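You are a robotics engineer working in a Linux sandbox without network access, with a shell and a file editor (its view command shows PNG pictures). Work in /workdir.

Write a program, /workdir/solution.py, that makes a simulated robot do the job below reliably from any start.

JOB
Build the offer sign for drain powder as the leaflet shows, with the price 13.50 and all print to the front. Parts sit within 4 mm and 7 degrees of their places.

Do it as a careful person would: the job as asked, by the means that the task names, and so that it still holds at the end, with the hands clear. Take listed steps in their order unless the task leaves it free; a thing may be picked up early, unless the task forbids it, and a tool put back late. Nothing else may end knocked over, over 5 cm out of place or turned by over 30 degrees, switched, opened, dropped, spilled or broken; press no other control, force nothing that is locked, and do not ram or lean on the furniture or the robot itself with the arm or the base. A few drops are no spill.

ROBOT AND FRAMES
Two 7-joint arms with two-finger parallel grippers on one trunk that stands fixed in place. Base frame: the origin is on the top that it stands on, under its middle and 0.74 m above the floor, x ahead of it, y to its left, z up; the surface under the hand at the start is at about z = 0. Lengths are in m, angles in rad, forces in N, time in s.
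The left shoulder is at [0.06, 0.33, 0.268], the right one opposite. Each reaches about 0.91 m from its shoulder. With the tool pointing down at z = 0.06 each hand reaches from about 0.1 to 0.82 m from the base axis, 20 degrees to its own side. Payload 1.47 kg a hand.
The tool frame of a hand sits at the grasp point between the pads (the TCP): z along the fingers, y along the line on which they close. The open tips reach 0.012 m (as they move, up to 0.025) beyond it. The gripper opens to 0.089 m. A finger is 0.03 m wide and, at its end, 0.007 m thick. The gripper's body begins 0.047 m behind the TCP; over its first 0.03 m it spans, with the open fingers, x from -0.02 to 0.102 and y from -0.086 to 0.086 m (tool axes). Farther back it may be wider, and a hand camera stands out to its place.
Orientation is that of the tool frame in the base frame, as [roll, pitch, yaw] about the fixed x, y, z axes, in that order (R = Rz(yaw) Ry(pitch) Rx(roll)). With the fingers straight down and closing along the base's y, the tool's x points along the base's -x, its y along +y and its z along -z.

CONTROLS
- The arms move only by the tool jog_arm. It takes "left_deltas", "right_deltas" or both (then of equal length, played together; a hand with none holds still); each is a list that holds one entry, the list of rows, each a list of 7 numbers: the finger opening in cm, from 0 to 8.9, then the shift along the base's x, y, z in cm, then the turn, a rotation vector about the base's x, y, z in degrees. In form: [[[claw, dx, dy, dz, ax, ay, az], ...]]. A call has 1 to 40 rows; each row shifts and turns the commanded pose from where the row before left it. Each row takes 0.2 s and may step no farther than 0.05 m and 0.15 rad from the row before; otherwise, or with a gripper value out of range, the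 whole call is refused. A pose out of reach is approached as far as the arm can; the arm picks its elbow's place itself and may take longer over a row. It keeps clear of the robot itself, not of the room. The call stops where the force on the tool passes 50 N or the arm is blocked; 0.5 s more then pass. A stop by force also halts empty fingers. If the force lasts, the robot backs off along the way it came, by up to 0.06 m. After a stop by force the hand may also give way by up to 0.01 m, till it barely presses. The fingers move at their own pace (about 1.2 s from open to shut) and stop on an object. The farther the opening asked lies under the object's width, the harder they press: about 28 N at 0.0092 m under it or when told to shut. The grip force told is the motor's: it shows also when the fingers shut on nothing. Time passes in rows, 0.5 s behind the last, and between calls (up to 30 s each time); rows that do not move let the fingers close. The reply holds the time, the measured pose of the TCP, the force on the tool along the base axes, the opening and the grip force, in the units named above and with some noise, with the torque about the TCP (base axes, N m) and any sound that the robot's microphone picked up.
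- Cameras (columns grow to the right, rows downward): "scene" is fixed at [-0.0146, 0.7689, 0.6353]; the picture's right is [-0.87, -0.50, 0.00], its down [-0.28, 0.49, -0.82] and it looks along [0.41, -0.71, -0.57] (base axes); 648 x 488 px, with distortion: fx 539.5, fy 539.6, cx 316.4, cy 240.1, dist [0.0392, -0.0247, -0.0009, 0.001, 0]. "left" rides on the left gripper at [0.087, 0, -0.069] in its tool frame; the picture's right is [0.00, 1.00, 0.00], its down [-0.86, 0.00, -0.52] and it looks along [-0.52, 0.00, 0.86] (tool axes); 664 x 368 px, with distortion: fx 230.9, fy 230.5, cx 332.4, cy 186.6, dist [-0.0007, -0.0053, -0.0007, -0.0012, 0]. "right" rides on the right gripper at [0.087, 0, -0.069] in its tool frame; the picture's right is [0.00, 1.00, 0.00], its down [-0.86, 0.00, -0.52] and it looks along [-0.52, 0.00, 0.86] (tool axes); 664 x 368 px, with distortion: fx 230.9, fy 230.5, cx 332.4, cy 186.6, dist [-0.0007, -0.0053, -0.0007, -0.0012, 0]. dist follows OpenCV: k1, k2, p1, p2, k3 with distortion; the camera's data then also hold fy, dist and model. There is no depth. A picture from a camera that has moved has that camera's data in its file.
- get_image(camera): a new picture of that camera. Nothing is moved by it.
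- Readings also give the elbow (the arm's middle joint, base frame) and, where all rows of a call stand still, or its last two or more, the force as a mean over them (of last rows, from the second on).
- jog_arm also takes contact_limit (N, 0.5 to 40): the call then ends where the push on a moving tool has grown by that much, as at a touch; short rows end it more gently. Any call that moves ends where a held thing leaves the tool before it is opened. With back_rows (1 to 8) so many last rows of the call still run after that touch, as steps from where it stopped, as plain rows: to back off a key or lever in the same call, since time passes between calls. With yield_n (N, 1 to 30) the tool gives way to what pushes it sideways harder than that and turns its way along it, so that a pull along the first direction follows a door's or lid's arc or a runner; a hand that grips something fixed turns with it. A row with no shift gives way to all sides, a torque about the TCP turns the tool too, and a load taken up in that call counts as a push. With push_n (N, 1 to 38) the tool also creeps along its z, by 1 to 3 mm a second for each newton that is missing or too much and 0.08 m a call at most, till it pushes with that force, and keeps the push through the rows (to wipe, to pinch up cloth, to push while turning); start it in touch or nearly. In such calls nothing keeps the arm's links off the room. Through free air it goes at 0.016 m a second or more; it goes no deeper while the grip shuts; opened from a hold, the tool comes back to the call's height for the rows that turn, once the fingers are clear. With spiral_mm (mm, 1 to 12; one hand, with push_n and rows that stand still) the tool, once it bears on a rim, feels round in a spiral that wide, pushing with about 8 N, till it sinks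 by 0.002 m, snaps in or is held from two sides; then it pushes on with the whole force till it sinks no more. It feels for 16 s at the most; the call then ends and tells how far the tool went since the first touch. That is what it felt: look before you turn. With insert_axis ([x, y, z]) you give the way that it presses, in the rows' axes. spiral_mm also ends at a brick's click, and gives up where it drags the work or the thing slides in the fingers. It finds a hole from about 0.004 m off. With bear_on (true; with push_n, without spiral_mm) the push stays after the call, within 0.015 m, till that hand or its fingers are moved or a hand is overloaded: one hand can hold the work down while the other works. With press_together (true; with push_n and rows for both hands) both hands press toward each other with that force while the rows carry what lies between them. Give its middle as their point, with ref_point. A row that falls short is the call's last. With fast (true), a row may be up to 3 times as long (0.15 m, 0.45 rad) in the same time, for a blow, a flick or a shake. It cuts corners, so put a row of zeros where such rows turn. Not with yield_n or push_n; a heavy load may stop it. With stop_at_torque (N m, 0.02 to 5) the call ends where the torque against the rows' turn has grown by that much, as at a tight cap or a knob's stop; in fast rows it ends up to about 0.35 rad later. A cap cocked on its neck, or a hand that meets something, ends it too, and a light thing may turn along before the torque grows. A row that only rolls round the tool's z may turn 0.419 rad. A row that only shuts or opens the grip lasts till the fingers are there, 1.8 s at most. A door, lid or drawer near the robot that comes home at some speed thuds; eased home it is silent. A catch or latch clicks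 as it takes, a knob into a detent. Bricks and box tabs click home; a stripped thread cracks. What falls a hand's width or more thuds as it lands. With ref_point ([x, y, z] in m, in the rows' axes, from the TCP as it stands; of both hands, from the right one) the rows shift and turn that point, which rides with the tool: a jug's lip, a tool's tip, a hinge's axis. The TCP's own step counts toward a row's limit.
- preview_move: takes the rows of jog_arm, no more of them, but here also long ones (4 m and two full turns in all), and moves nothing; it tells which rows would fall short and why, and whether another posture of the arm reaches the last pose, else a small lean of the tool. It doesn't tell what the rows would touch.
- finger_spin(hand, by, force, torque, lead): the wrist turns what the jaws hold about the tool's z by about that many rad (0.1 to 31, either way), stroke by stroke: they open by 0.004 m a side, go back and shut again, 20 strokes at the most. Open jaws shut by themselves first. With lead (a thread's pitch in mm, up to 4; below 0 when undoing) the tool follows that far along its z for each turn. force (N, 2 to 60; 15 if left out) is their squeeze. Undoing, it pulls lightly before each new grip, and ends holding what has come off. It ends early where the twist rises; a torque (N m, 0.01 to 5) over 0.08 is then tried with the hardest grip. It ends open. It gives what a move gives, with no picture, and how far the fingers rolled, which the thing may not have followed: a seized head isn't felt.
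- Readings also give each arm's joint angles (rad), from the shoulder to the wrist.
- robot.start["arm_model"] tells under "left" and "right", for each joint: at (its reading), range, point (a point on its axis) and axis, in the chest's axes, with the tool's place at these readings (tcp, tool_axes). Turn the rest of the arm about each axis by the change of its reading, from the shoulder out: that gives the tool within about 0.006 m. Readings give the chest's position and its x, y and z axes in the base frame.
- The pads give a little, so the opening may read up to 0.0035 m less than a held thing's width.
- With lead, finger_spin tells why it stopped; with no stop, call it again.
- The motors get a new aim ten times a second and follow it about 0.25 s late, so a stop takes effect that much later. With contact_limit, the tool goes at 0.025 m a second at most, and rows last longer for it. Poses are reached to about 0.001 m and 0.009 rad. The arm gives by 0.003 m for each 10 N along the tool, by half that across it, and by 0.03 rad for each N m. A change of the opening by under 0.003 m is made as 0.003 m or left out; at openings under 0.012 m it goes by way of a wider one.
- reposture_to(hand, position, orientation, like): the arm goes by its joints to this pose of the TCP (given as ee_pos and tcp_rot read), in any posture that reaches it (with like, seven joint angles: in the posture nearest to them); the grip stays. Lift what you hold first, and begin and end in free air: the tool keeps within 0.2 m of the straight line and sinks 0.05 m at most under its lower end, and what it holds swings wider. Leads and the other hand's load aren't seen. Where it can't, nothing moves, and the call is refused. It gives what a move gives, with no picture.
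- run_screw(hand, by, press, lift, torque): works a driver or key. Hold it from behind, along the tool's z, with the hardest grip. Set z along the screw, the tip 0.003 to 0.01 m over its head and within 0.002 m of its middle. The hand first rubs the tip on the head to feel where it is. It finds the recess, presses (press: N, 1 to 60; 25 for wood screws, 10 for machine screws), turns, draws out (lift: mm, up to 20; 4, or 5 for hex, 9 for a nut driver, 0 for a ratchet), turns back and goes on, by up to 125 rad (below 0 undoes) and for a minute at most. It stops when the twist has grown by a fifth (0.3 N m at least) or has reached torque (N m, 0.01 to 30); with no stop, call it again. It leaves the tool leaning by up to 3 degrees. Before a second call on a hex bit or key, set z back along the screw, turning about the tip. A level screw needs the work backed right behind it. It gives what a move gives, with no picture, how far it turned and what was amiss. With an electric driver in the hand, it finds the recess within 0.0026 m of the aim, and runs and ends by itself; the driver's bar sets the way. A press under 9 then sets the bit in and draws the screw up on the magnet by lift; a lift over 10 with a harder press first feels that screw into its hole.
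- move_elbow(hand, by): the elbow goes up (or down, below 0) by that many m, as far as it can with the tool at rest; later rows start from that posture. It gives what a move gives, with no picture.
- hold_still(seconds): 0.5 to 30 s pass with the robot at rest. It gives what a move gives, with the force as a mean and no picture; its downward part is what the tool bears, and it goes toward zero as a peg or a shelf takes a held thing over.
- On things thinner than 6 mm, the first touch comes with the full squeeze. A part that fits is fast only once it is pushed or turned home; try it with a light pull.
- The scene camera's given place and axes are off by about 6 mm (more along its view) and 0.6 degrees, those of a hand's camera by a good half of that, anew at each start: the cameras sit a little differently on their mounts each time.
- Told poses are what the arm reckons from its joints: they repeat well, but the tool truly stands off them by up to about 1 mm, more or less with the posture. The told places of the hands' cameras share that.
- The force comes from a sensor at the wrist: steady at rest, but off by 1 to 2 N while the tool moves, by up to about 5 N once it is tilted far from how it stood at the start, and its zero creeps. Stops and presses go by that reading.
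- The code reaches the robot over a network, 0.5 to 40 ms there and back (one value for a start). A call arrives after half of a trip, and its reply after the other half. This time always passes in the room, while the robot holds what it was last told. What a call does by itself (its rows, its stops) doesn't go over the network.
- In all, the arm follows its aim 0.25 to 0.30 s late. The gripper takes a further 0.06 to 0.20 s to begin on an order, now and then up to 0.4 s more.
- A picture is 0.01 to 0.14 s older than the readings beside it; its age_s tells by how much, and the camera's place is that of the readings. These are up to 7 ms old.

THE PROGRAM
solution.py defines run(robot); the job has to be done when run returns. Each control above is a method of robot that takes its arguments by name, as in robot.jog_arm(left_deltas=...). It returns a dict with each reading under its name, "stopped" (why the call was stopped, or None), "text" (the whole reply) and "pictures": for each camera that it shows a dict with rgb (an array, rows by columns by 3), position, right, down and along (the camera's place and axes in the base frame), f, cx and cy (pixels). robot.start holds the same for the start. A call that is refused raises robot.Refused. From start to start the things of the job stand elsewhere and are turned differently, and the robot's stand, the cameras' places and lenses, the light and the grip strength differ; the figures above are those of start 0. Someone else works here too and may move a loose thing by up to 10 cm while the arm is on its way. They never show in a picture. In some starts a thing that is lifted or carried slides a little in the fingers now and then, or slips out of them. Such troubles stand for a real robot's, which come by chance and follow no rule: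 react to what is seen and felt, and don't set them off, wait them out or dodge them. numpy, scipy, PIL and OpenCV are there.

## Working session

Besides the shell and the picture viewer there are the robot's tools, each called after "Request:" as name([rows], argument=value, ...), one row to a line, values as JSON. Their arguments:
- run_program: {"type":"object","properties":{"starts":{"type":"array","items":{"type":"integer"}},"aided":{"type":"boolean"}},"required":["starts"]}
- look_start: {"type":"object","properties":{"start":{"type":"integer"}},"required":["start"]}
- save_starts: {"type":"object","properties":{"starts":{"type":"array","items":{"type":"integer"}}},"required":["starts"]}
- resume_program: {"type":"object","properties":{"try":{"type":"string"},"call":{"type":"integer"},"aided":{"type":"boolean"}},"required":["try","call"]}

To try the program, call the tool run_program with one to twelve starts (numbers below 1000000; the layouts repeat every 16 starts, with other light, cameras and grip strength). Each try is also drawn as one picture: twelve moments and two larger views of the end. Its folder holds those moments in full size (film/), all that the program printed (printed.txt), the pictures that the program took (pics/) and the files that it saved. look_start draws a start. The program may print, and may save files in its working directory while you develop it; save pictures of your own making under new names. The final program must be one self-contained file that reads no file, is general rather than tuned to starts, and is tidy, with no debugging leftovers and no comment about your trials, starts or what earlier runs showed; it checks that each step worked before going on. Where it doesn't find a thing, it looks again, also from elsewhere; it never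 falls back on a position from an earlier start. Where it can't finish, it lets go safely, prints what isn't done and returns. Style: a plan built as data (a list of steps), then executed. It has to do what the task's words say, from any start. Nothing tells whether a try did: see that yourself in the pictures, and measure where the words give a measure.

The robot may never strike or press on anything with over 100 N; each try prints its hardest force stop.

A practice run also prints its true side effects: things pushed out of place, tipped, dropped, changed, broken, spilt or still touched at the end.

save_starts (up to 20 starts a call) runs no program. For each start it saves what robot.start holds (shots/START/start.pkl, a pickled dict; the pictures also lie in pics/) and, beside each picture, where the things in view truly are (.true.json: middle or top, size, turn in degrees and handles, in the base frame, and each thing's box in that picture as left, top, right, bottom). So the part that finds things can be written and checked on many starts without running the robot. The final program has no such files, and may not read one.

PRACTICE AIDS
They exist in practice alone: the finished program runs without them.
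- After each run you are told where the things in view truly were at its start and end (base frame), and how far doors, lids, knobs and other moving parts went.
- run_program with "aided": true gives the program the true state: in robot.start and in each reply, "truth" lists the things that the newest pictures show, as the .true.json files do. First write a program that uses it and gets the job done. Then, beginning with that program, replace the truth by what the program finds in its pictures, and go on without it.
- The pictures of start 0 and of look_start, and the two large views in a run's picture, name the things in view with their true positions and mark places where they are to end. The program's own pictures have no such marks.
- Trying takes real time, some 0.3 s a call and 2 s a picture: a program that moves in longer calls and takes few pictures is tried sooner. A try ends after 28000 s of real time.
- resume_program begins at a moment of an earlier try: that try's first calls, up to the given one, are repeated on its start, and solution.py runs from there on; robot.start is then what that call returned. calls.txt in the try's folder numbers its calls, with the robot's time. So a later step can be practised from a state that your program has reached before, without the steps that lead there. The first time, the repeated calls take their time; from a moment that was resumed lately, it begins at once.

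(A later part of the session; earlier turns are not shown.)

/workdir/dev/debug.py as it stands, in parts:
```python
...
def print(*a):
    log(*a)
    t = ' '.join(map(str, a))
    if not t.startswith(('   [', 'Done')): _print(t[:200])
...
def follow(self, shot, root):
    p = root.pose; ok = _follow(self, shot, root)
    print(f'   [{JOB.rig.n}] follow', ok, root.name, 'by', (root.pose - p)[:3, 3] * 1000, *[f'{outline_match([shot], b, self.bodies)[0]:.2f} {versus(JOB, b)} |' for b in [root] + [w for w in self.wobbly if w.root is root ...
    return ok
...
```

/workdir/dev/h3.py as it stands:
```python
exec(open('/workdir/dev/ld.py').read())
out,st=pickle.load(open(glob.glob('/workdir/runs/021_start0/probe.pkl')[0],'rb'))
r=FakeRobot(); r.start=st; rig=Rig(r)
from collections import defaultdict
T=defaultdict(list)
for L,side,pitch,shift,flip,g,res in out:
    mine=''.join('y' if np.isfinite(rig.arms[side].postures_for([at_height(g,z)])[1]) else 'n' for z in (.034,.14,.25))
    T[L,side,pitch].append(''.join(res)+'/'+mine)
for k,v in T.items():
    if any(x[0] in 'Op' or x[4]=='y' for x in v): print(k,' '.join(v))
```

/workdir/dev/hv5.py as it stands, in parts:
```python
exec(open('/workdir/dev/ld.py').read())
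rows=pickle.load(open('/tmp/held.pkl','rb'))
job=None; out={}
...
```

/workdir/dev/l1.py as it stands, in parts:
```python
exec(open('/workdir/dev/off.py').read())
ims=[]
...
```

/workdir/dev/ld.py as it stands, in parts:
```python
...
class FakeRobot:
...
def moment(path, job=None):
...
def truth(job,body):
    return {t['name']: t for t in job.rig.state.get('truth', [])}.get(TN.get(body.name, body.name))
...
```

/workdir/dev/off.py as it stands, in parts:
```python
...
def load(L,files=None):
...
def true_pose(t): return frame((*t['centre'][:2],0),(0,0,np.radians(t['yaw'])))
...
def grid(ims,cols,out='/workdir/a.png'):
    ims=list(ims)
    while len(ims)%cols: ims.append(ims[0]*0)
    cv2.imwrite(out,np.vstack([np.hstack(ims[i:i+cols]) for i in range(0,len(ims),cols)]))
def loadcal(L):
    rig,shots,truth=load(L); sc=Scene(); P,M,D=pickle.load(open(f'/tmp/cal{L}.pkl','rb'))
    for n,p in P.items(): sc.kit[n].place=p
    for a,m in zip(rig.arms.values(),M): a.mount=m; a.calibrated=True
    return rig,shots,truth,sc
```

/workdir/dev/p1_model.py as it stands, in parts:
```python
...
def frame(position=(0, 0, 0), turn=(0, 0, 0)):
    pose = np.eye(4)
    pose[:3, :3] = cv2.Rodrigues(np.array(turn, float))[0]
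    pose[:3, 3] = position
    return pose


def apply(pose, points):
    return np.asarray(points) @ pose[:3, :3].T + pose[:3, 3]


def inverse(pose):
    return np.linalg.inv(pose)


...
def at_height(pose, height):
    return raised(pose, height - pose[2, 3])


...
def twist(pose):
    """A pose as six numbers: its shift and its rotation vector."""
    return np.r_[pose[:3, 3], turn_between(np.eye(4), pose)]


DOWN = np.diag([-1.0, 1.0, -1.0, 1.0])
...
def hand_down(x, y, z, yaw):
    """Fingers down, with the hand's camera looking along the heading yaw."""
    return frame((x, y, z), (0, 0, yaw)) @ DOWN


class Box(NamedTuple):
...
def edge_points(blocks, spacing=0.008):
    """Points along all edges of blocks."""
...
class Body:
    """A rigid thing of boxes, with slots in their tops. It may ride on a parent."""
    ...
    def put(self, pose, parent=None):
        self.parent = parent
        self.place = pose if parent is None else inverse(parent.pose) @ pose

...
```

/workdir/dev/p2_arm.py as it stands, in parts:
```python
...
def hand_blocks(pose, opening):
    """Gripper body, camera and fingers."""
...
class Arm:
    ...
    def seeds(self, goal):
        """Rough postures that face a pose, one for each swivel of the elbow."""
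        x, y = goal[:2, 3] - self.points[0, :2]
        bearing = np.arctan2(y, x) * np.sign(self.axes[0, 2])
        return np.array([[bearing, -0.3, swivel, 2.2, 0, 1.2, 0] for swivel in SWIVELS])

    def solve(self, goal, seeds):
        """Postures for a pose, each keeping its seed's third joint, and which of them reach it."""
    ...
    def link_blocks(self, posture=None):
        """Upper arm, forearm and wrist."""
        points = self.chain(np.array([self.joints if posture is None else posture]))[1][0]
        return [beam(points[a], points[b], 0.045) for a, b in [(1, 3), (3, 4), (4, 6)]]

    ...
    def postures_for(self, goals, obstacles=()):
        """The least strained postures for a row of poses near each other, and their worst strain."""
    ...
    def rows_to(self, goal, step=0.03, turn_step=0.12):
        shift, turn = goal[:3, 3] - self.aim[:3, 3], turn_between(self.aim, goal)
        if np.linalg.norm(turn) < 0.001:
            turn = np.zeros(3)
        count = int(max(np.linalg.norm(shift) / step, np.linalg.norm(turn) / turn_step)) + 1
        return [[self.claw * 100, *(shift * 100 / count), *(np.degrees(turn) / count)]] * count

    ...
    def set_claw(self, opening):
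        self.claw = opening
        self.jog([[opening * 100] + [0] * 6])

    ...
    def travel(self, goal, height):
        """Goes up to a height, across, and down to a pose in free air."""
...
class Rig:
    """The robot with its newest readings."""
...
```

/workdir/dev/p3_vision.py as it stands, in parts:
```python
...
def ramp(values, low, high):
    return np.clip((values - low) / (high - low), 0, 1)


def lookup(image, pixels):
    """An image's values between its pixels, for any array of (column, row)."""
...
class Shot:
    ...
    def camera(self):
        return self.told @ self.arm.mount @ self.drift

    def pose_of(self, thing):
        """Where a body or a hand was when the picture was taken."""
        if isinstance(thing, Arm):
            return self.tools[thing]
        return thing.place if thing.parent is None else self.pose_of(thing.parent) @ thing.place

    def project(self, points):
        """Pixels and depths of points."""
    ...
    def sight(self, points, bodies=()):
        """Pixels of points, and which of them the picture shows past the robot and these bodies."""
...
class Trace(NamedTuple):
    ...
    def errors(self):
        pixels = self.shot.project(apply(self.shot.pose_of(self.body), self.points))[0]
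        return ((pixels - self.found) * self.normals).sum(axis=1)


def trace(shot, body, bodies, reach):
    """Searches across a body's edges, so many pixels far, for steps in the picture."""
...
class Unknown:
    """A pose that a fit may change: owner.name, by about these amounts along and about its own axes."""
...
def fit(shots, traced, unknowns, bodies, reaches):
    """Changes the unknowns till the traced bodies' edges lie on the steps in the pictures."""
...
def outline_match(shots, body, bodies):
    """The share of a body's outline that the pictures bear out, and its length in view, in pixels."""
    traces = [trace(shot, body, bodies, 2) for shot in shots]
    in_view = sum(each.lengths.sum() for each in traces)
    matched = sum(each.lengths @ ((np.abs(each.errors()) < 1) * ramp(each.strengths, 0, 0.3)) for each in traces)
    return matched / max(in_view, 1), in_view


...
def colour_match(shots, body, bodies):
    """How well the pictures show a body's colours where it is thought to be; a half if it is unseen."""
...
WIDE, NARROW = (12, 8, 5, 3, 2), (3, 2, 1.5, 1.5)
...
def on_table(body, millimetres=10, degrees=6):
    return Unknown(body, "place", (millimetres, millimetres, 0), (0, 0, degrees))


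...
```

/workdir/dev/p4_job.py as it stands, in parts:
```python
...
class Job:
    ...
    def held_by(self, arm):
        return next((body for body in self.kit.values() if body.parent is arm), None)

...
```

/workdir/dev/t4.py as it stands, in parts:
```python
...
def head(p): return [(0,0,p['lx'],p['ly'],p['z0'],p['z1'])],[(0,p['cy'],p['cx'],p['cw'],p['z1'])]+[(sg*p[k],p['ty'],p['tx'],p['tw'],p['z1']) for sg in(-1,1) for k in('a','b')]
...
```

```bash
cd /workdir
python3 dev/h3.py | grep -E "^\((15|6)," | cut -c1-150
```

```text
(15, 'right', 40) x??/yyy -xx/nnn x??/yyy -xx/nnn x??/nnn x??/nnn
(15, 'right', 55) x??/yyy x??/nnn x??/yyy x??/nnn x??/nyy x??/yyy
(6, 'right', -20) -pO/nyy --x/nnn -xx/nnn -xx/nnn OOO/yyy --O/nny
(6, 'right', 20) --x/nnn -pp/nyy -xx/nnn -xx/nnn --O/nny OOO/nyy
(6, 'right', 40) -xx/nnn x??/yyy x??/nnn x??/nnn -xx/nnn OOO/yyy
(6, 'right', 55) x??/nnn x??/yyy x??/nnn x??/nnn -xx/nnn OOO/yyy
(15, 'left', 0) x??/nnn x??/nny x??/yyn x??/yyn x??/nnn x??/nnn
(15, 'left', 55) ---/nnn x??/nnn ---/nnn x??/nnn ---/nnn x??/yyy
(6, 'left', -20) x??/yyy x??/nnn x??/nnn x??/nnn OOO/yyy x??/yyy
(6, 'left', 0) x??/nnn x??/nnn x??/nnn x??/nnn OOO/yyy ppp/yyy
(6, 'left', 20) x??/nnn x??/yyy x??/nnn x??/nnn x??/yyy ppp/yyy
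(6, 'left', 40) x??/nnn x??/yyy x??/nnn x??/nnn x??/nnn ppp/yyy
(6, 'left', 55) x??/nnn x??/yyy x??/nnn x??/nnn x??/nnn ppp/yyy
```

```bash
cd /workdir; cat dev/p1_model.py dev/p2_arm.py > solution.py; cat >> solution.py <<'E'

def run(robot):
    import time, pickle
    rig=Rig(robot); out=[]
    for a in rig.arms.values(): a.travel(a.parking,0.36)
    heads={15:(.177,-.307,-66)}
    t0=time.time()
    for arm in rig.arms.values():
        arm.travel(hand_down(.3,-.1 if arm.sign>0 else -.5,.33,-np.pi/2),.36)
        for claw in (0.058,0.044):
          arm.set_claw(claw)
          for L,(x,y,yaw) in heads.items():
            P=frame((x,y,0),(0,0,np.radians(yaw)))
            for pitch,shift,flip in itertools.product((-30,-15,0,15,30,45),(0,.03,.05,.07,-.07),(0,np.pi)):
                hold=frame((shift,0,.034),(0,0,flip))@DOWN@frame(turn=(0,np.radians(pitch),0))
                res=''
                for z in (.034,.14):
                    g=at_height(P@hold,z)
                    if not arm.solve(g,arm.seeds(g))[1].any(): res+='-'; break
                    t=robot.preview_move(**{arm.side+'_deltas':[[[float(v) for v in r] for r in arm.rows_to(g,.1,.3)]]})['text']
                    res+='x' if 'no clear' in t else 'p' if 'short' in t else 'O'
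                    if res[-1]=='x': break
                out.append((L,arm.side,claw,pitch,shift,flip,P@hold,res,t))
        arm.travel(arm.parking,.36)
    pickle.dump((out,{k:v for k,v in robot.start.items() if k!='pictures'}),open('probe.pkl','wb')); print(time.time()-t0)
E
```

```text
(no output)
```

Request:
run_program(starts=[15], aided=true)

```text
start 15: the program crashed; ended at 32 s after 18 calls; force stops 0; side effects: none; picture: runs/022_start15/film.png
truly, at the start (base frame, m): sign post middle [0.298, 0.084, 0.066], turned -111.0 degrees; sign head middle [0.177, -0.307, 0.02], turned -66.0 degrees; figure one tile middle [0.469, 0.156, 0.038], turned -84.0 degrees; figure three tile middle [0.463, 0.21, 0.038], turned -84.0 degrees; figure five tile middle [0.391, 0.229, 0.038], turned -84.0 degrees; figure zero tile middle [0.408, 0.068, 0.038], turned -84.0 degrees; offer card middle [0.479, -0.396, 0.067], turned -85.0 degrees; drain powder card middle [0.402, -0.312, 0.036], turned -85.0 degrees; figure eight tile middle [0.397, 0.176, 0.038], turned -84.0 degrees; figure seven tile middle [0.475, 0.103, 0.038], turned -84.0 degrees; figure two tile middle [0.402, 0.122, 0.038], turned -84.0 degrees; figure holder middle [0.434, 0.152, 0.009], turned -84.0 degrees; leaflet middle [0.627, -0.208, 0.133], turned -87.0 degrees; sign base middle [0.32, -0.1, 0.021], turned -90.0 degrees; card holder middle [0.442, -0.369, 0.011], turned -85.0 degrees; post holder middle [0.298, 0.084, 0.015], turned -111.0 degrees
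truly, at the end (base frame, m): sign head middle [0.177, -0.307, 0.02], turned -66.0 degrees; figure one tile middle [0.469, 0.156, 0.038], turned -84.0 degrees; figure three tile middle [0.463, 0.21, 0.038], turned -84.0 degrees; figure five tile middle [0.391, 0.229, 0.038], turned -84.0 degrees; figure zero tile middle [0.408, 0.068, 0.038], turned -84.0 degrees; offer card middle [0.479, -0.396, 0.067], turned -85.0 degrees; drain powder card middle [0.402, -0.312, 0.036], turned -85.0 degrees; floor cleaner card middle [0.412, -0.432, 0.036], turned -85.0 degrees; card holder middle [0.442, -0.369, 0.011], turned -85.0 degrees
Traceback (most recent call last):
  File "solution.py", line 495, in run
    out.append((L,arm.side,claw,pitch,shift,flip,P@hold,res,t))
                                                            ^
UnboundLocalError: cannot access local variable 't' where it is not associated with a value
```

```bash
cd /workdir; sed -i "s/                res=''/                res=t=''/" solution.py; cp solution.py dev/probe2.py
```

```text
(no output)
```

Request:
run_program(starts=[15], aided=true)

```text
start 15: the program ran to its end; ended at 69 s after 196 calls; force stops 0; side effects: none; picture: runs/023_start15/film.png
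truly, at the start (base frame, m): sign post middle [0.298, 0.084, 0.066], turned -111.0 degrees; sign head middle [0.177, -0.307, 0.02], turned -66.0 degrees; figure one tile middle [0.469, 0.156, 0.038], turned -84.0 degrees; figure three tile middle [0.463, 0.21, 0.038], turned -84.0 degrees; figure five tile middle [0.391, 0.229, 0.038], turned -84.0 degrees; figure zero tile middle [0.408, 0.068, 0.038], turned -84.0 degrees; offer card middle [0.479, -0.396, 0.067], turned -85.0 degrees; drain powder card middle [0.402, -0.312, 0.036], turned -85.0 degrees; figure eight tile middle [0.397, 0.176, 0.038], turned -84.0 degrees; figure seven tile middle [0.475, 0.103, 0.038], turned -84.0 degrees; figure two tile middle [0.402, 0.122, 0.038], turned -84.0 degrees; figure holder middle [0.434, 0.152, 0.009], turned -84.0 degrees; leaflet middle [0.627, -0.208, 0.133], turned -87.0 degrees; sign base middle [0.32, -0.1, 0.021], turned -90.0 degrees; card holder middle [0.442, -0.369, 0.011], turned -85.0 degrees; post holder middle [0.298, 0.084, 0.015], turned -111.0 degrees
truly, at the end (base frame, m): sign head middle [0.177, -0.307, 0.02], turned -66.0 degrees; figure one tile middle [0.469, 0.156, 0.038], turned -84.0 degrees; figure three tile middle [0.463, 0.21, 0.038], turned -84.0 degrees; figure five tile middle [0.391, 0.229, 0.038], turned -84.0 degrees; figure zero tile middle [0.408, 0.068, 0.038], turned -84.0 degrees; offer card middle [0.479, -0.396, 0.067], turned -85.0 degrees; drain powder card middle [0.402, -0.312, 0.036], turned -85.0 degrees
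85.05377173423767
```

```bash
cd /workdir; cat > dev/h4.py <<'E'
exec(open('/workdir/dev/ld.py').read())
out,st=pickle.load(open(sorted(glob.glob('/workdir/runs/*_start15/probe.pkl'))[-1],'rb'))
r=FakeRobot(); r.start=st; rig=Rig(r)
from collections import defaultdict
T=defaultdict(list)
for L,side,claw,pitch,shift,flip,g,res,t in out:
    T[side,claw,pitch].append(res.ljust(2))
for k,v in T.items(): print(k,' '.join(v))
print({o[-1][:260] for o in out if o[-2]=='x'}.pop())
E
python3 dev/h4.py
```

```text
('right', 0.058, -30) -  x  -  OO -  OO -  OO pp - 
('right', 0.058, -15) -  -  -  -  -  -  -  OO -  - 
('right', 0.058, 0) -  -  -  -  -  -  -  -  -  - 
('right', 0.058, 15) -  -  -  -  -  -  OO -  -  - 
('right', 0.058, 30) x  -  OO -  OO -  OO -  -  pp
('right', 0.058, 45) x  x  OO -  OO -  OO -  x  pp
('right', 0.044, -30) -  x  -  OO -  OO -  OO pp - 
('right', 0.044, -15) -  -  -  -  -  -  -  OO -  - 
('right', 0.044, 0) -  -  -  -  -  -  -  -  -  - 
('right', 0.044, 15) -  -  -  -  -  -  OO -  -  - 
('right', 0.044, 30) x  -  OO -  OO -  OO -  -  pp
('right', 0.044, 45) x  x  OO -  OO -  OO -  x  pp
('left', 0.058, -30) x  -  x  -  x  -  x  -  OO x 
('left', 0.058, -15) x  x  x  -  x  -  x  -  x  x 
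('left', 0.058, 0) x  x  x  x  x  x  x  x  x  x 
('left', 0.058, 15) x  x  -  x  -  x  -  Ox x  x 
('left', 0.058, 30) -  x  -  x  -  x  -  x  x  OO
('left', 0.058, 45) -  x  -  x  -  x  -  x  -  OO
('left', 0.044, -30) x  -  x  -  x  -  x  -  OO x 
('left', 0.044, -15) x  x  x  -  x  -  x  -  x  x 
('left', 0.044, 0) x  x  x  x  x  x  x  x  x  x 
('left', 0.044, 15) x  x  -  x  -  x  -  Ox x  x 
('left', 0.044, 30) -  x  -  x  -  x  -  x  x  OO
('left', 0.044, 45) -  x  -  x  -  x  -  x  -  OO
left hand would fall short: row 10 (row 10: the arm would meet the robot's body; short by 0.035 m and 0.262 rad; no clear posture reaches the last pose from here; it does with the tool turned by [-0.471, 0.14, 0.192] rad about the base axes)
```

```bash
cd /workdir; cat > dev/h5.py <<'E'
exec(open('/workdir/dev/ld.py').read())
out,st=pickle.load(open(sorted(glob.glob('/workdir/runs/*_start15/probe.pkl'))[-1],'rb'))
out0,st0=pickle.load(open('/workdir/runs/021_start0/probe.pkl','rb'))
r=FakeRobot(); r.start=st; rig=Rig(r)
data=[(side,claw,g,res[0]) for L,side,claw,pitch,shift,flip,g,res,t in out if claw>.05]+[(side,.089,g,res[0]) for L,side,pitch,shift,flip,g,res in out0]
from collections import defaultdict
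T=defaultdict(list)
for side,claw,g,res in data:
    if res=='-': continue
    arm=rig.arms[side]; sh=rig.arms['right'].points[0]
    if not np.isfinite(arm.postures_for([g])[1]): T[side,res!='x','mine-no'].append(0); continue
    pts=edge_points(hand_blocks(g,claw),.01)
    ps,_=arm.postures_for([g]); wr=edge_points(arm.link_blocks(ps[0])[2:],.02)
    T[side,res!='x','hand'].append(int(1000*np.linalg.norm(pts[pts[:,2]<.33,:2]-sh[:2],axis=1).min()))
for k,v in sorted(T.items()): print(k,len(v),sorted(v)[:25] if k[1] else sorted(v)[-25:])
E
python3 dev/h5.py
```

```text
('left', False, 'hand') 26 [50, 56, 56, 58, 58, 58, 58, 60, 60, 60, 60, 60, 60, 61, 61, 63, 63, 63, 65, 66, 68, 68, 71, 71, 83]
('left', False, 'mine-no') 63 [0, 0, 0, 0, 0, 0, 0, 0, 0, 0, 0, 0, 0, 0, 0, 0, 0, 0, 0, 0, 0, 0, 0, 0, 0]
('left', True, 'hand') 31 [61, 66, 67, 73, 74, 74, 78, 78, 81, 81, 84, 84, 87, 92, 92, 92, 93, 94, 94, 103, 104, 104, 104, 110, 110]
('left', True, 'mine-no') 1 [0]
('right', False, 'hand') 15 [50, 53, 58, 58, 58, 59, 59, 60, 63, 63, 65, 65, 66, 76, 77]
('right', False, 'mine-no') 18 [0, 0, 0, 0, 0, 0, 0, 0, 0, 0, 0, 0, 0, 0, 0, 0, 0, 0]
('right', True, 'hand') 47 [71, 73, 74, 77, 78, 82, 84, 84, 86, 86, 86, 87, 87, 87, 91, 92, 92, 92, 93, 94, 94, 96, 96, 97, 100]
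('right', True, 'mine-no') 11 [0, 0, 0, 0, 0, 0, 0, 0, 0, 0, 0]
```

```bash
cd /workdir; cat dev/l1.py | head -30; cat > dev/l2.py <<'E'
exec(open('/workdir/dev/off.py').read())
ims=[]
for L in map(int,sys.argv[1:]):
    rig,shots,tr,sc=loadcal(L); t=tr['leaflet']; P=true_pose(t)
    for n in ('right1','left1'):
        s=shots[n]; im=(255*(s.lens['rgb'][:,:,::-1]/255.)**.7).astype(np.uint8).copy()
        sheet=(P@frame((0,-.085,.003),(np.radians(-28),0,0))@frame((0,0,.1485)),np.array([.21,.0005,.1485]))
        px,seen=s.sight(edge_points([sheet],.012))
        for q in px[seen]: cv2.circle(im,tuple(np.round(q).astype(int)),1,(0,255,0),-1)
        ims.append(im[::-1,::-1])
grid(ims,2)
E
python3 dev/l2.py 0 11
```

```text
exec(open('/workdir/dev/off.py').read())
ims=[]
for L,n in [(0,'right1'),(8,'left1'),(13,'right1'),(14,'left1')]:
    rig,shots,truth,sc=loadcal(L); ims.append(overlay(shots[n],[],sc.bodies,1)); print(truth['leaflet'])
grid(ims,2)
```

View /workdir/a.png

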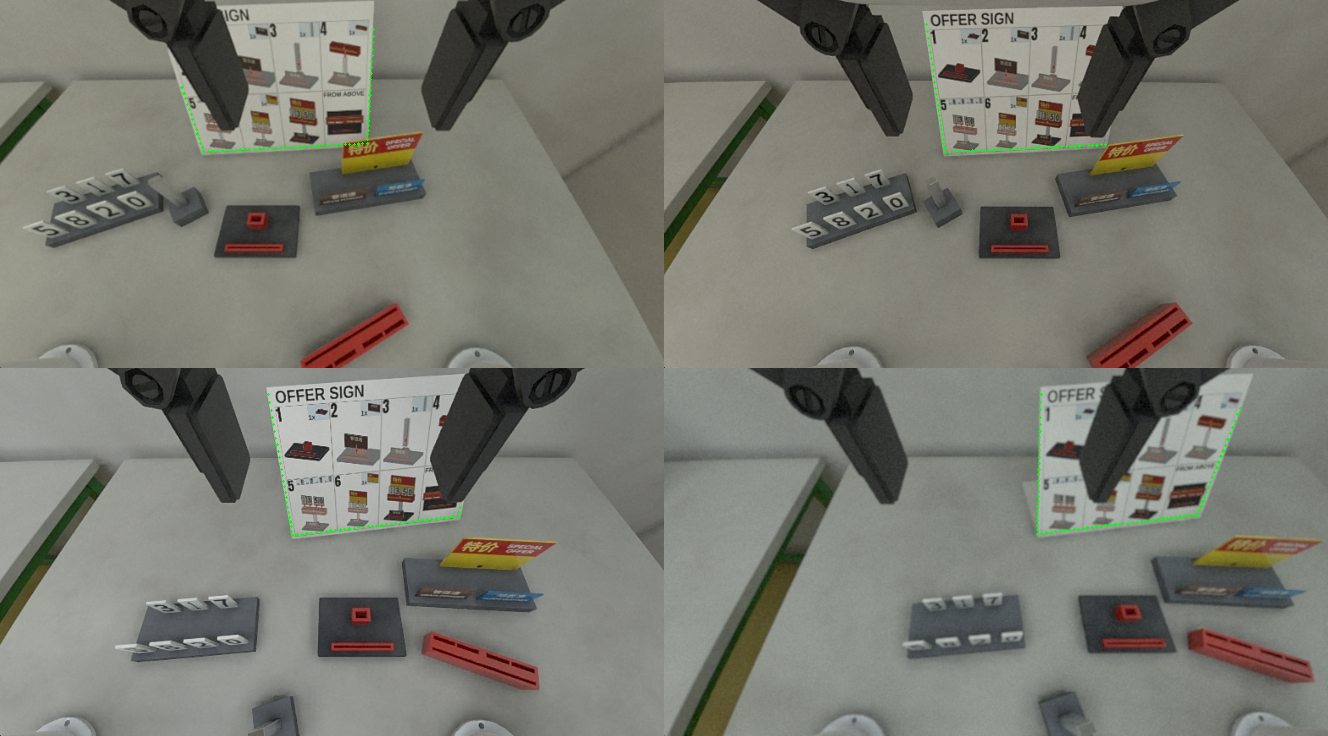

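```bash
cd /workdir; cat > dev/l3.py <<'E'
exec(open('/workdir/dev/off.py').read())
SHEET = Box(0, 0, 0.42, 0.004, 0, 0.297)
LEAN = frame(turn=(np.radians(-28), 0, 0))

def seek_leaflet(shots, bodies):
    """Where a leaning sheet covers the most print and has the least beside it, and how clear that is."""
    cell, lean = 0.0125, LEAN[1, 2] / LEAN[2, 2]
    grid = np.moveaxis(np.mgrid[0.01:0.25:0.02, 0:0.95:cell, -0.8:0.8:cell], 0, -1)[..., [1, 2, 0]]
    inked = np.zeros(grid.shape[:3], np.float32)
    for shot in shots:
        light = np.log(shot.image[..., 1] + 0.1)
        dark = cv2.morphologyEx(light, cv2.MORPH_BLACKHAT, np.ones((25, 25)))
        pixels, seen = shot.sight(grid.reshape(-1, 3), bodies)
        paper = ramp(light + dark, 0.1, 0.2) * cv2.dilate(ramp(dark, 0.15, 0.4), np.ones((9, 9)))
        inked += (seen * (lookup(paper, pixels) - 0.3)).reshape(inked.shape)
    best, pose = 0, None
    for yaw in np.radians(np.arange(-150, -29, 4)):
        score = 0
        for layer, height in zip(inked, grid[:, 0, 0, 2]):
            line = apply(frame(turn=(0, 0, yaw)), np.linspace((-0.21, lean * height, 0), (0.21, lean * height, 0), 100))
            kernel = np.histogram2d(*line[:, :2].T, 45, [(-22.5 * cell, 22.5 * cell)] * 2)[0] / 1200
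            score = score + cv2.filter2D(layer, -1, kernel, borderType=cv2.BORDER_CONSTANT)
        if score.max() > best:
            best, pose = score.max(), frame((*grid[0].reshape(-1, 3)[score.argmax(), :2], 0), (0, 0, yaw))
    return pose, best
if __name__=='__main__':
  for L in range(16):
    rig,shots,tr,sc=loadcal(L); t=tr['leaflet']; P=true_pose(t)@frame((0,-.085,0))
    t0=time.time()
    pose,b=seek_leaflet([shots['right1'],shots['left1']],sc.bodies)
    e=twist(inverse(P)@pose)
    sheet=Body('sheet',[SHEET],(),Body('l',[SHEET],(),None,pose),LEAN)
    ss=[shots['right1'],shots['left1']]
    fit(ss,[sheet],[on_table(sheet.parent,30,6)],sc.bodies,(16,)+WIDE+NARROW)
    e2=twist(inverse(P)@sheet.parent.pose)
    print(L,(e[:2]*1000).round(),np.degrees(e[5]).round(),round(b,2),'|',(e2[:2]*1000).round(),np.degrees(e2[5]).round(),np.round(outline_match(ss,sheet,sc.bodies),2),round(time.time()-t0,1))
E
OMP_NUM_THREADS=1 python3 dev/l3.py
```

```text
0 [7. 7.] 4.0 0.66 | [-5.  3.] 0.0 [  0.75 614.99] 0.7
1 [  3. 104.] -54.0 0.73 | [ -1. 100.] -49.0 [  0.35 513.34] 0.5
2 [14.  6.] 6.0 0.71 | [12. 18.] 8.0 [  0.51 686.06] 0.5
3 [17.  3.] 7.0 0.61 | [-1. 13.] 2.0 [  0.54 630.57] 0.5
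4 [ 2. 13.] 3.0 0.7 | [11. 18.] 7.0 [  0.53 644.81] 0.7
5 [10.  3.] 5.0 0.6 | [ 3. 12.] 3.0 [  0.48 618.51] 0.5
6 [11.  8.] 4.0 0.73 | [ 9. 16.] 7.0 [  0.48 713.85] 0.5
7 [13. 26.] -0.0 0.67 | [17. 23.] 4.0 [  0.49 650.05] 0.6
8 [-3. -0.] 5.0 0.68 | [ 2. -3.] 2.0 [   0.56 1110.88] 0.5
9 [ 3. 27.] 1.0 0.69 | [ 4. 18.] 7.0 [  0.49 657.05] 0.5
10 [10.  5.] 7.0 0.69 | [-5. 10.] -1.0 [  0.65 638.57] 0.5
11 [138.  57.] 52.0 0.67 | [139.  63.] 53.0 [  0.29 555.44] 0.5
12 [145.  94.] 57.0 0.65 | [144. 112.] 52.0 [  0.31 459.55] 0.5
13 [20. 70.] 61.0 0.64 | [14. 50.] 63.0 [  0.32 605.53] 0.5
14 [  6. 105.] -55.0 0.67 | [-0. 99.] -49.0 [  0.28 489.16] 0.7
15 [142.  76.] 57.0 0.6 | [141.  75.] 57.0 [  0.33 409.43] 0.5
```

```bash
cd /workdir; python3 - <<'E'
s=open('dev/l3.py').read()
s=s.replace("inked = np.zeros(grid.shape[:3], np.float32)","inked = np.zeros(grid.shape)")
s=s.replace("""        inked += (seen * (lookup(paper, pixels) - 0.3)).reshape(inked.shape)""",
"""        view = grid - shot.camera[:3, 3]
        weights = seen * (lookup(paper, pixels) - 0.3) / np.maximum(shot.project(grid)[1].ravel(), 0.2) ** 3
        inked += view * weights.reshape(*grid.shape[:3], 1)""")
s=s.replace("for layer, height in zip(inked, grid","for layer, height in zip(inked @ (frame(turn=(0, 0, yaw)) @ LEAN)[:3, 1], grid")
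s=s.replace("np.arange(-150, -29, 4)","np.arange(-135, -44, 3)")
open('dev/l3.py','w').write(s)
E
OMP_NUM_THREADS=1 python3 dev/l3.py
```

```text
0 [-6. -4.] -4.0 2.4 | [-3. -8.] -0.0 [  1.   632.89] 0.7
1 [13.  5.] 6.0 2.48 | [10. 18.] 8.0 [  0.49 606.42] 0.6
2 [14.  6.] 4.0 2.65 | [-0. 13.] 2.0 [  0.49 695.2 ] 0.6
3 [17.  3.] 4.0 2.15 | [-1. 12.] 2.0 [  0.59 633.62] 0.6
4 [15.  2.] 6.0 2.45 | [ 3. -7.] 1.0 [  0.92 667.64] 0.6
5 [ 9. -9.] 0.0 2.15 | [-0. -7.] 0.0 [  0.96 668.76] 0.6
6 [11.  8.] 4.0 2.98 | [ 9. 16.] 7.0 [  0.48 713.85] 0.6
7 [-11.  12.] -8.0 2.42 | [ 2. -7.] -0.0 [  0.99 705.83] 0.6
8 [9. 0.] 4.0 2.86 | [ 2. -4.] 1.0 [   0.54 1110.61] 0.6
9 [3. 2.] 4.0 2.43 | [ 4. 17.] 8.0 [  0.53 661.58] 0.6
10 [-5. -6.] -3.0 2.42 | [ 1. -8.] 0.0 [  1.   651.15] 0.6
11 [-3. 39.] -8.0 2.34 | [16. 46.] -5.0 [  0.41 652.76] 0.5
12 [  2. -11.] 0.0 2.2 | [ 0. -5.] 0.0 [  0.93 587.  ] 0.6
13 [21. 20.] 1.0 2.19 | [-2.  7.] -2.0 [  0.61 763.24] 0.6
14 [ -9. -10.] -1.0 2.37 | [-1. -7.] -1.0 [  0.95 712.51] 0.6
15 [-12.   9.] -9.0 1.9 | [ 2. -5.] 0.0 [  0.94 664.9 ] 0.7
```

```bash
cd /workdir; sed -i 's/np.ones((9, 9))/np.ones((25, 25))/; s/frame((0,-.085,0))/frame((0,-.092,0))/' dev/l3.py; OMP_NUM_THREADS=1 python3 dev/l3.py | cut -d'|' -f1 | paste - - - -; sed -i 's/ramp(light + dark, 0.1, 0.2)/ramp(light + dark, 0.15, 0.25)/' dev/l3.py;  OMP_NUM_THREADS=1 python3 dev/l3.py | cut -d'|' -f1 | paste - - - -
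```

```text
0 [6. 2.] 2.0 4.02 	1 [ 2. -2.] 3.0 3.94 	2 [ 4. -1.] 1.0 4.67 	3 [4. 9.] 1.0 3.81 
4 [15.  9.] 3.0 4.17 	5 [-3. -1.] 0.0 3.91 	6 [-1.  1.] 1.0 5.01 	7 [2. 7.] -2.0 4.24 
8 [9. 7.] 4.0 5.09 	9 [  3. -16.] 4.0 4.18 	10 [ -7. -11.] -3.0 4.09 	11 [ 2. -5.] 1.0 3.98 
12 [ 2. -4.] 0.0 3.91 	13 [9. 2.] 1.0 3.65 	14 [ 4. -2.] 2.0 4.06 	15 [-13.   3.] -3.0 3.25 
0 [6. 2.] 2.0 3.96 	1 [13. 12.] 6.0 3.91 	2 [ 4. -1.] 1.0 4.63 	3 [4. 9.] 1.0 3.77 
4 [15.  9.] 3.0 4.14 	5 [-3. 11.] -3.0 3.84 	6 [-2. 14.] 4.0 4.89 	7 [2. 7.] -2.0 4.23 
8 [9. 7.] 4.0 4.95 	9 [-9. -4.] -2.0 4.12 	10 [-5.  1.] -3.0 4.01 	11 [4. 7.] 1.0 3.93 
12 [ 2. -4.] 0.0 3.8 	13 [9. 2.] 1.0 3.56 	14 [ 4. -2.] 2.0 4.0 	15 [-0.  2.] 0.0 3.19 
```

```bash
cd /workdir
cat > dev/f1.py <<'E'
exec(open('/workdir/dev/ld.py').read())
import re
cases=[]
for lg in sorted(glob.glob('/workdir/runs/0[12][0-9]_start*/log.txt')):
    for m in re.finditer(r'\[(\d+)\] follow (\w+) (.*?) by',open(lg).read()):
        p=os.path.dirname(lg)+'/s%03d.pkl'%int(m[1])
        if os.path.exists(p): cases.append((p,m[3],m[2]))
pickle.dump(cases,open('/tmp/follow.pkl','wb')); print(len(cases))
job=None; out={}
for p,name,ok in cases:
    if ok=='True' and name=='base' and np.random.rand()<.5: continue
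    job,shot=moment(p,job); root=job.kit[name]; sc=job.scene
    ok2=sc.follow(shot,root)
    tr=[trace(shot,b,sc.bodies,2) for b in [root]+[w for w in sc.wobbly if w.root is root]]
    L=np.zeros(3); M=np.zeros(3)
    for t in tr:
        pose=shot.pose_of(t.body); P=apply(pose,t.points)
        for k in range(2):
            mv=((shot.project(P+pose[:3,k]*.001)[0]-shot.project(P)[0])*t.normals).sum(axis=1)
            w=t.lengths*(np.abs(mv)>.35*np.abs(mv).max() if len(mv) else 1)
            L[k]+=w.sum(); M[k]+=w@((np.abs(t.errors())<1)*ramp(t.strengths,0,.3))
    cm=colour_match([shot],root,sc.bodies)
    row=np.r_[L[:2],M[:2]/np.maximum(L[:2],1)*100,cm*100]
    out.setdefault(name,[]).append(row)
    if not ok2 or row[2:].min()<50: print(p[14:],name,ok,ok2,row.round())
for k,v in out.items(): print(k,len(v)); print(np.percentile(v,[0,5,50],axis=0).round())
E
python3 dev/f1.py
```

```text
498
020_start2/s137.pkl head False False [125. 436.   2.  10.  78.]
020_start2/s357.pkl base False False [105. 324.  92.  96.  15.]
figure holder 74
[[ 35. 168.  77.  54.  87.]
 [ 55. 182.  89.  65.  88.]
 [ 96. 235. 100. 100.  96.]]
card holder 74
[[ 37. 224.  91.  78.  74.]
 [ 45. 230.  92.  81.  85.]
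 [133. 295. 100.  98.  98.]]
base 131
[[ 45. 227.  89.  74.  15.]
 [ 99. 321.  95.  90.  65.]
 [217. 498.  98.  96.  95.]]
post holder 44
[[ 83. 101.  90.  68.  98.]
 [ 95. 112.  92.  80.  99.]
 [104. 121. 100.  99. 100.]]
head 22
[[ 20. 304.   2.  10.  78.]
 [ 40. 306.  67. 100.  93.]
 [ 57. 393. 100. 100.  99.]]
```

```bash
cd /workdir; cat > dev/hv6.py <<'E'
exec(open('/workdir/dev/ld.py').read())
rows=pickle.load(open('/tmp/held.pkl','rb'))
def follow_held(shot, part):
    arm, pads = part.parent, Body("pads", [])
    pads.put(frame(apply(arm.pose, (0, 0, 0.01)) - part.pose[:3, 3]) @ part.pose, arm)
    part.put(part.pose, pads)
    fit([shot], [part], [Unknown(pads, "place", (0.3, 0.3, 4), (0.2, 3, 0.2))], [], (16,)+WIDE)
    part.put(part.pose, arm)
    return outline_match([shot], part, [])
job=None
for p,name in rows:
    if name!='head': continue
    job,shot=moment(p,job)
    part=job.held_by(shot.arm); t=truth(job,part)
    if not t: continue
    d=(np.array(t['centre'])-apply(part.pose,(0,0,t['size'][2]/2)))
    P=part.place; res=[]
    for k,a in ((0,0),(0.004,3),(0.015,0),(0.005,12)):
        part.place=P@frame((0,0,k),(0,np.radians(a),0))
        m=follow_held(shot,part); e=twist(inverse(P)@part.place)
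        res.append('%4.1f %4.1f %4.1f° m%.2f'%(e[0]*1000,e[2]*1000,np.degrees(e[4]),m[0]))
    print(p[14:-4],'dz %.1f'%(d[2]*1000),t['tilt'],int(m[1]),'|',' | '.join(res))
E
python3 dev/hv6.py
```

```text
012_start0/s143 dz 0.7 0 653 | -0.1  0.8  0.2° m0.81 |  0.7  0.8  0.2° m0.96 |  0.7  0.7  0.0° m0.97 |  1.9  0.7  0.1° m0.93
012_start0/s150 dz -1.6 0 649 | -0.1 -1.9  0.3° m0.80 |  0.6 -1.9  0.3° m0.96 |  0.2  8.0 -1.2° m0.49 |  2.4 -1.8  0.4° m0.78
013_start5/s135 dz 1.0 0 554 | -0.1  0.5  0.0° m0.94 | -0.0  0.5  0.2° m0.94 | -0.1  0.6  0.1° m0.94 |  0.6  0.4  0.6° m0.80
013_start5/s142 dz 1.6 0 556 | -0.2  0.8  0.2° m0.98 | -0.1  0.8  0.3° m0.97 | -0.2  0.9  0.2° m0.98 |  0.6  0.5  0.6° m0.84
014_start13/s145 dz 1.1 0 555 |  0.3  1.2 -0.5° m0.99 |  0.4  1.3 -0.5° m0.99 |  0.3  1.3 -0.7° m0.99 |  0.7  1.6 -0.3° m0.99
014_start13/s152 dz -154.6 0 530 |  0.0 -15.6  0.0° m0.22 | -5.9 -9.0 17.4° m0.25 | -2.3 -5.7 13.0° m0.25 | -4.5 -6.8 17.2° m0.27
019_start1/s163 dz 0.7 0 610 |  0.3  0.8 -0.2° m0.93 |  1.3  0.9 -0.3° m0.93 |  0.2  0.8 -0.2° m0.94 |  1.7  0.6  0.1° m0.92
019_start1/s170 dz 0.8 0 610 |  0.1  0.2  0.1° m0.92 |  0.2  0.2  0.3° m0.91 |  0.1  0.3  0.1° m0.92 |  0.3 -0.1  0.6° m0.91
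020_start11/s179 dz 0.6 0 631 |  0.2  0.5 -0.5° m0.99 |  0.7  0.6 -0.2° m0.99 |  0.5  0.7 -0.8° m0.98 |  5.1  0.5 -0.4° m0.93
020_start14/s153 dz 0.5 0 763 |  0.1  0.1 -0.0° m0.99 |  0.2  0.0 -0.1° m0.99 |  0.2  4.1 -0.7° m0.65 |  2.9  0.1 -0.0° m0.78
020_start14/s160 dz 1.4 0 813 | -0.0  0.7  0.0° m0.95 |  0.0  0.6 -0.1° m0.95 |  0.1  6.8 -0.8° m0.66 |  3.0  0.7  0.1° m0.75
020_start2/s157 dz 0.6 0 649 |  0.5  0.5  0.1° m0.97 |  0.6  0.6  0.0° m0.96 |  0.3  4.6  0.5° m0.65 |  2.9  0.5  0.1° m0.77
020_start2/s164 dz 0.8 0 711 |  0.8  0.9  0.2° m0.99 |  0.9  0.9  0.2° m0.99 |  0.8  0.8  0.3° m0.99 | -1.9  0.5 14.0° m0.30
020_start29/s147 dz 0.7 0 508 | -0.5  0.2 -0.3° m0.99 | -0.3  0.6 -0.4° m0.98 | -0.4  0.6 -0.7° m0.98 |  0.7  1.0 -0.5° m0.83
020_start4/s156 dz 0.7 0 634 | -0.0  0.5  0.1° m0.98 |  0.9  0.5  0.1° m0.98 | -0.0  0.5  0.1° m0.98 |  3.7  0.5  0.1° m0.97
020_start4/s163 dz -2.6 2 752 |  0.8 -2.8 -2.0° m0.99 |  1.5 -2.7 -2.0° m0.99 | -0.1  6.9  0.6° m0.54 |  5.1 -0.6  1.1° m0.51
020_start6/s183 dz 0.6 0 606 | -0.1  0.6  0.2° m0.97 |  0.7  0.7  0.2° m0.97 | -0.0  0.7  0.3° m0.97 |  1.2  0.7  0.4° m0.97
020_start6/s187 dz -176.3 0 577 |  2.0 -13.9 -5.1° m0.14 | -0.2 -6.5  1.7° m0.17 | -0.7 15.4  3.8° m0.09 | -2.2  2.8 18.1° m0.14
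020_start8/s159 dz 0.6 0 669 |  0.1  0.4 -0.1° m0.96 |  0.9  0.5 -0.2° m0.90 |  0.2  3.7 -1.5° m0.52 | -0.8  5.9 11.6° m0.25
020_start8/s166 dz 0.9 0 659 | -0.1  0.0  0.1° m0.98 |  0.8 -0.0  0.2° m0.80 | -0.1 14.5  1.1° m0.37 | -0.4  3.4 11.0° m0.34
```

```bash
cd /workdir; cat > dev/f2.py <<'E'
exec(open('/workdir/dev/ld.py').read())
cases=pickle.load(open('/tmp/follow.pkl','rb'))
job=None; out={}
def stats(shot,part,sc):
    P=part.place
    fit([shot],[part],[Unknown(part,'place',(.4,.4,.6),(1,.4,.5))],sc.bodies,(2,1.5))
    o,l=outline_match([shot],part,sc.bodies); c=colour_match([shot],part,sc.bodies); e=twist(inverse(P)@part.place); part.place=P
    return np.r_[o*100,l,c*100,e[2]*1000]
for p,name,ok in cases:
    if name!='base': continue
    d=pickle.load(open(p,'rb'))
    if any(k[3] in('left','right') for k in d['kit']): continue
    job,shot=moment(p,job); sc=job.scene; root=job.kit['base']; sc.follow(shot,root)
    done=[f for f in FITTINGS if job.kit[f.part].root is root]
    if not done: continue
    final=shot.arm.pose[2,3]>.3 and abs(shot.arm.pose[2,2])<.98 and len(done)==8 and (p.split('/')[3],'last') in out
    if len(done)==8: out[p.split('/')[3],'last']=[]
    for f in (done if final else done[-1:]):
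        out.setdefault((f.part.split()[0],'final' if final else 'yes'),[]).append(stats(shot,job.kit[f.part],sc))
    if len(done)<8:
        f=FITTINGS[len(done)]; part=job.kit[f.part]; part.parent,part.place=job.kit[f.host],frame(f.seat)
        out.setdefault((f.part.split()[0],'no'),[]).append(stats(shot,part,sc))
for k,v in sorted(out.items()):
    if v: print(k,len(v),*np.percentile(v,[0,50,100],axis=0).T.round())
E
python3 dev/f2.py
```

```text
('drain', 'final') 5 [31. 94. 99.] [82. 89. 89.] [91. 93. 95.] [-0. -0.  0.]
('drain', 'yes') 30 [52. 92. 99.] [252. 300. 346.] [82. 98. 99.] [-0. -0.  0.]
('figure', 'final') 20 [ 86. 100. 100.] [74. 80. 83.] [75. 79. 97.] [-0.  0.  0.]
('figure', 'no') 21 [ 2. 52. 94.] [ 65. 100. 220.] [ 0.  4. 99.] [-0. -0.  0.]
('figure', 'yes') 20 [ 79.  98. 100.] [102. 124. 160.] [ 95.  99. 100.] [-0. -0.  0.]
('head', 'final') 5 [97. 97. 99.] [159. 165. 167.] [66. 68. 72.] [-0.  0.  0.]
('head', 'no') 22 [ 9. 30. 48.] [540. 659. 722.] [0. 4. 7.] [-0.  0.  1.]
('head', 'yes') 6 [ 98.  99. 100.] [528. 573. 633.] [89. 99. 99.] [-0.  0.  0.]
('offer', 'final') 5 [64. 75. 80.] [169. 176. 184.] [69. 90. 95.] [-0. -0.  0.]
('offer', 'no') 5 [ 2.  7. 44.] [ 75. 296. 316.] [27. 39. 65.] [-0. -0.  0.]
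('offer', 'yes') 5 [54. 61. 71.] [440. 451. 476.] [50. 60. 63.] [-0. -0.  0.]
('post', 'final') 5 [76. 83. 91.] [38. 42. 42.] [1. 1. 1.] [-0. -0.  0.]
('post', 'no') 30 [ 5. 12. 22.] [235. 273. 387.] [27. 36. 61.] [-0. -0.  0.]
('post', 'yes') 22 [ 73.  84. 100.] [125. 161. 175.] [55. 66. 72.] [-0. -0.  0.]
```

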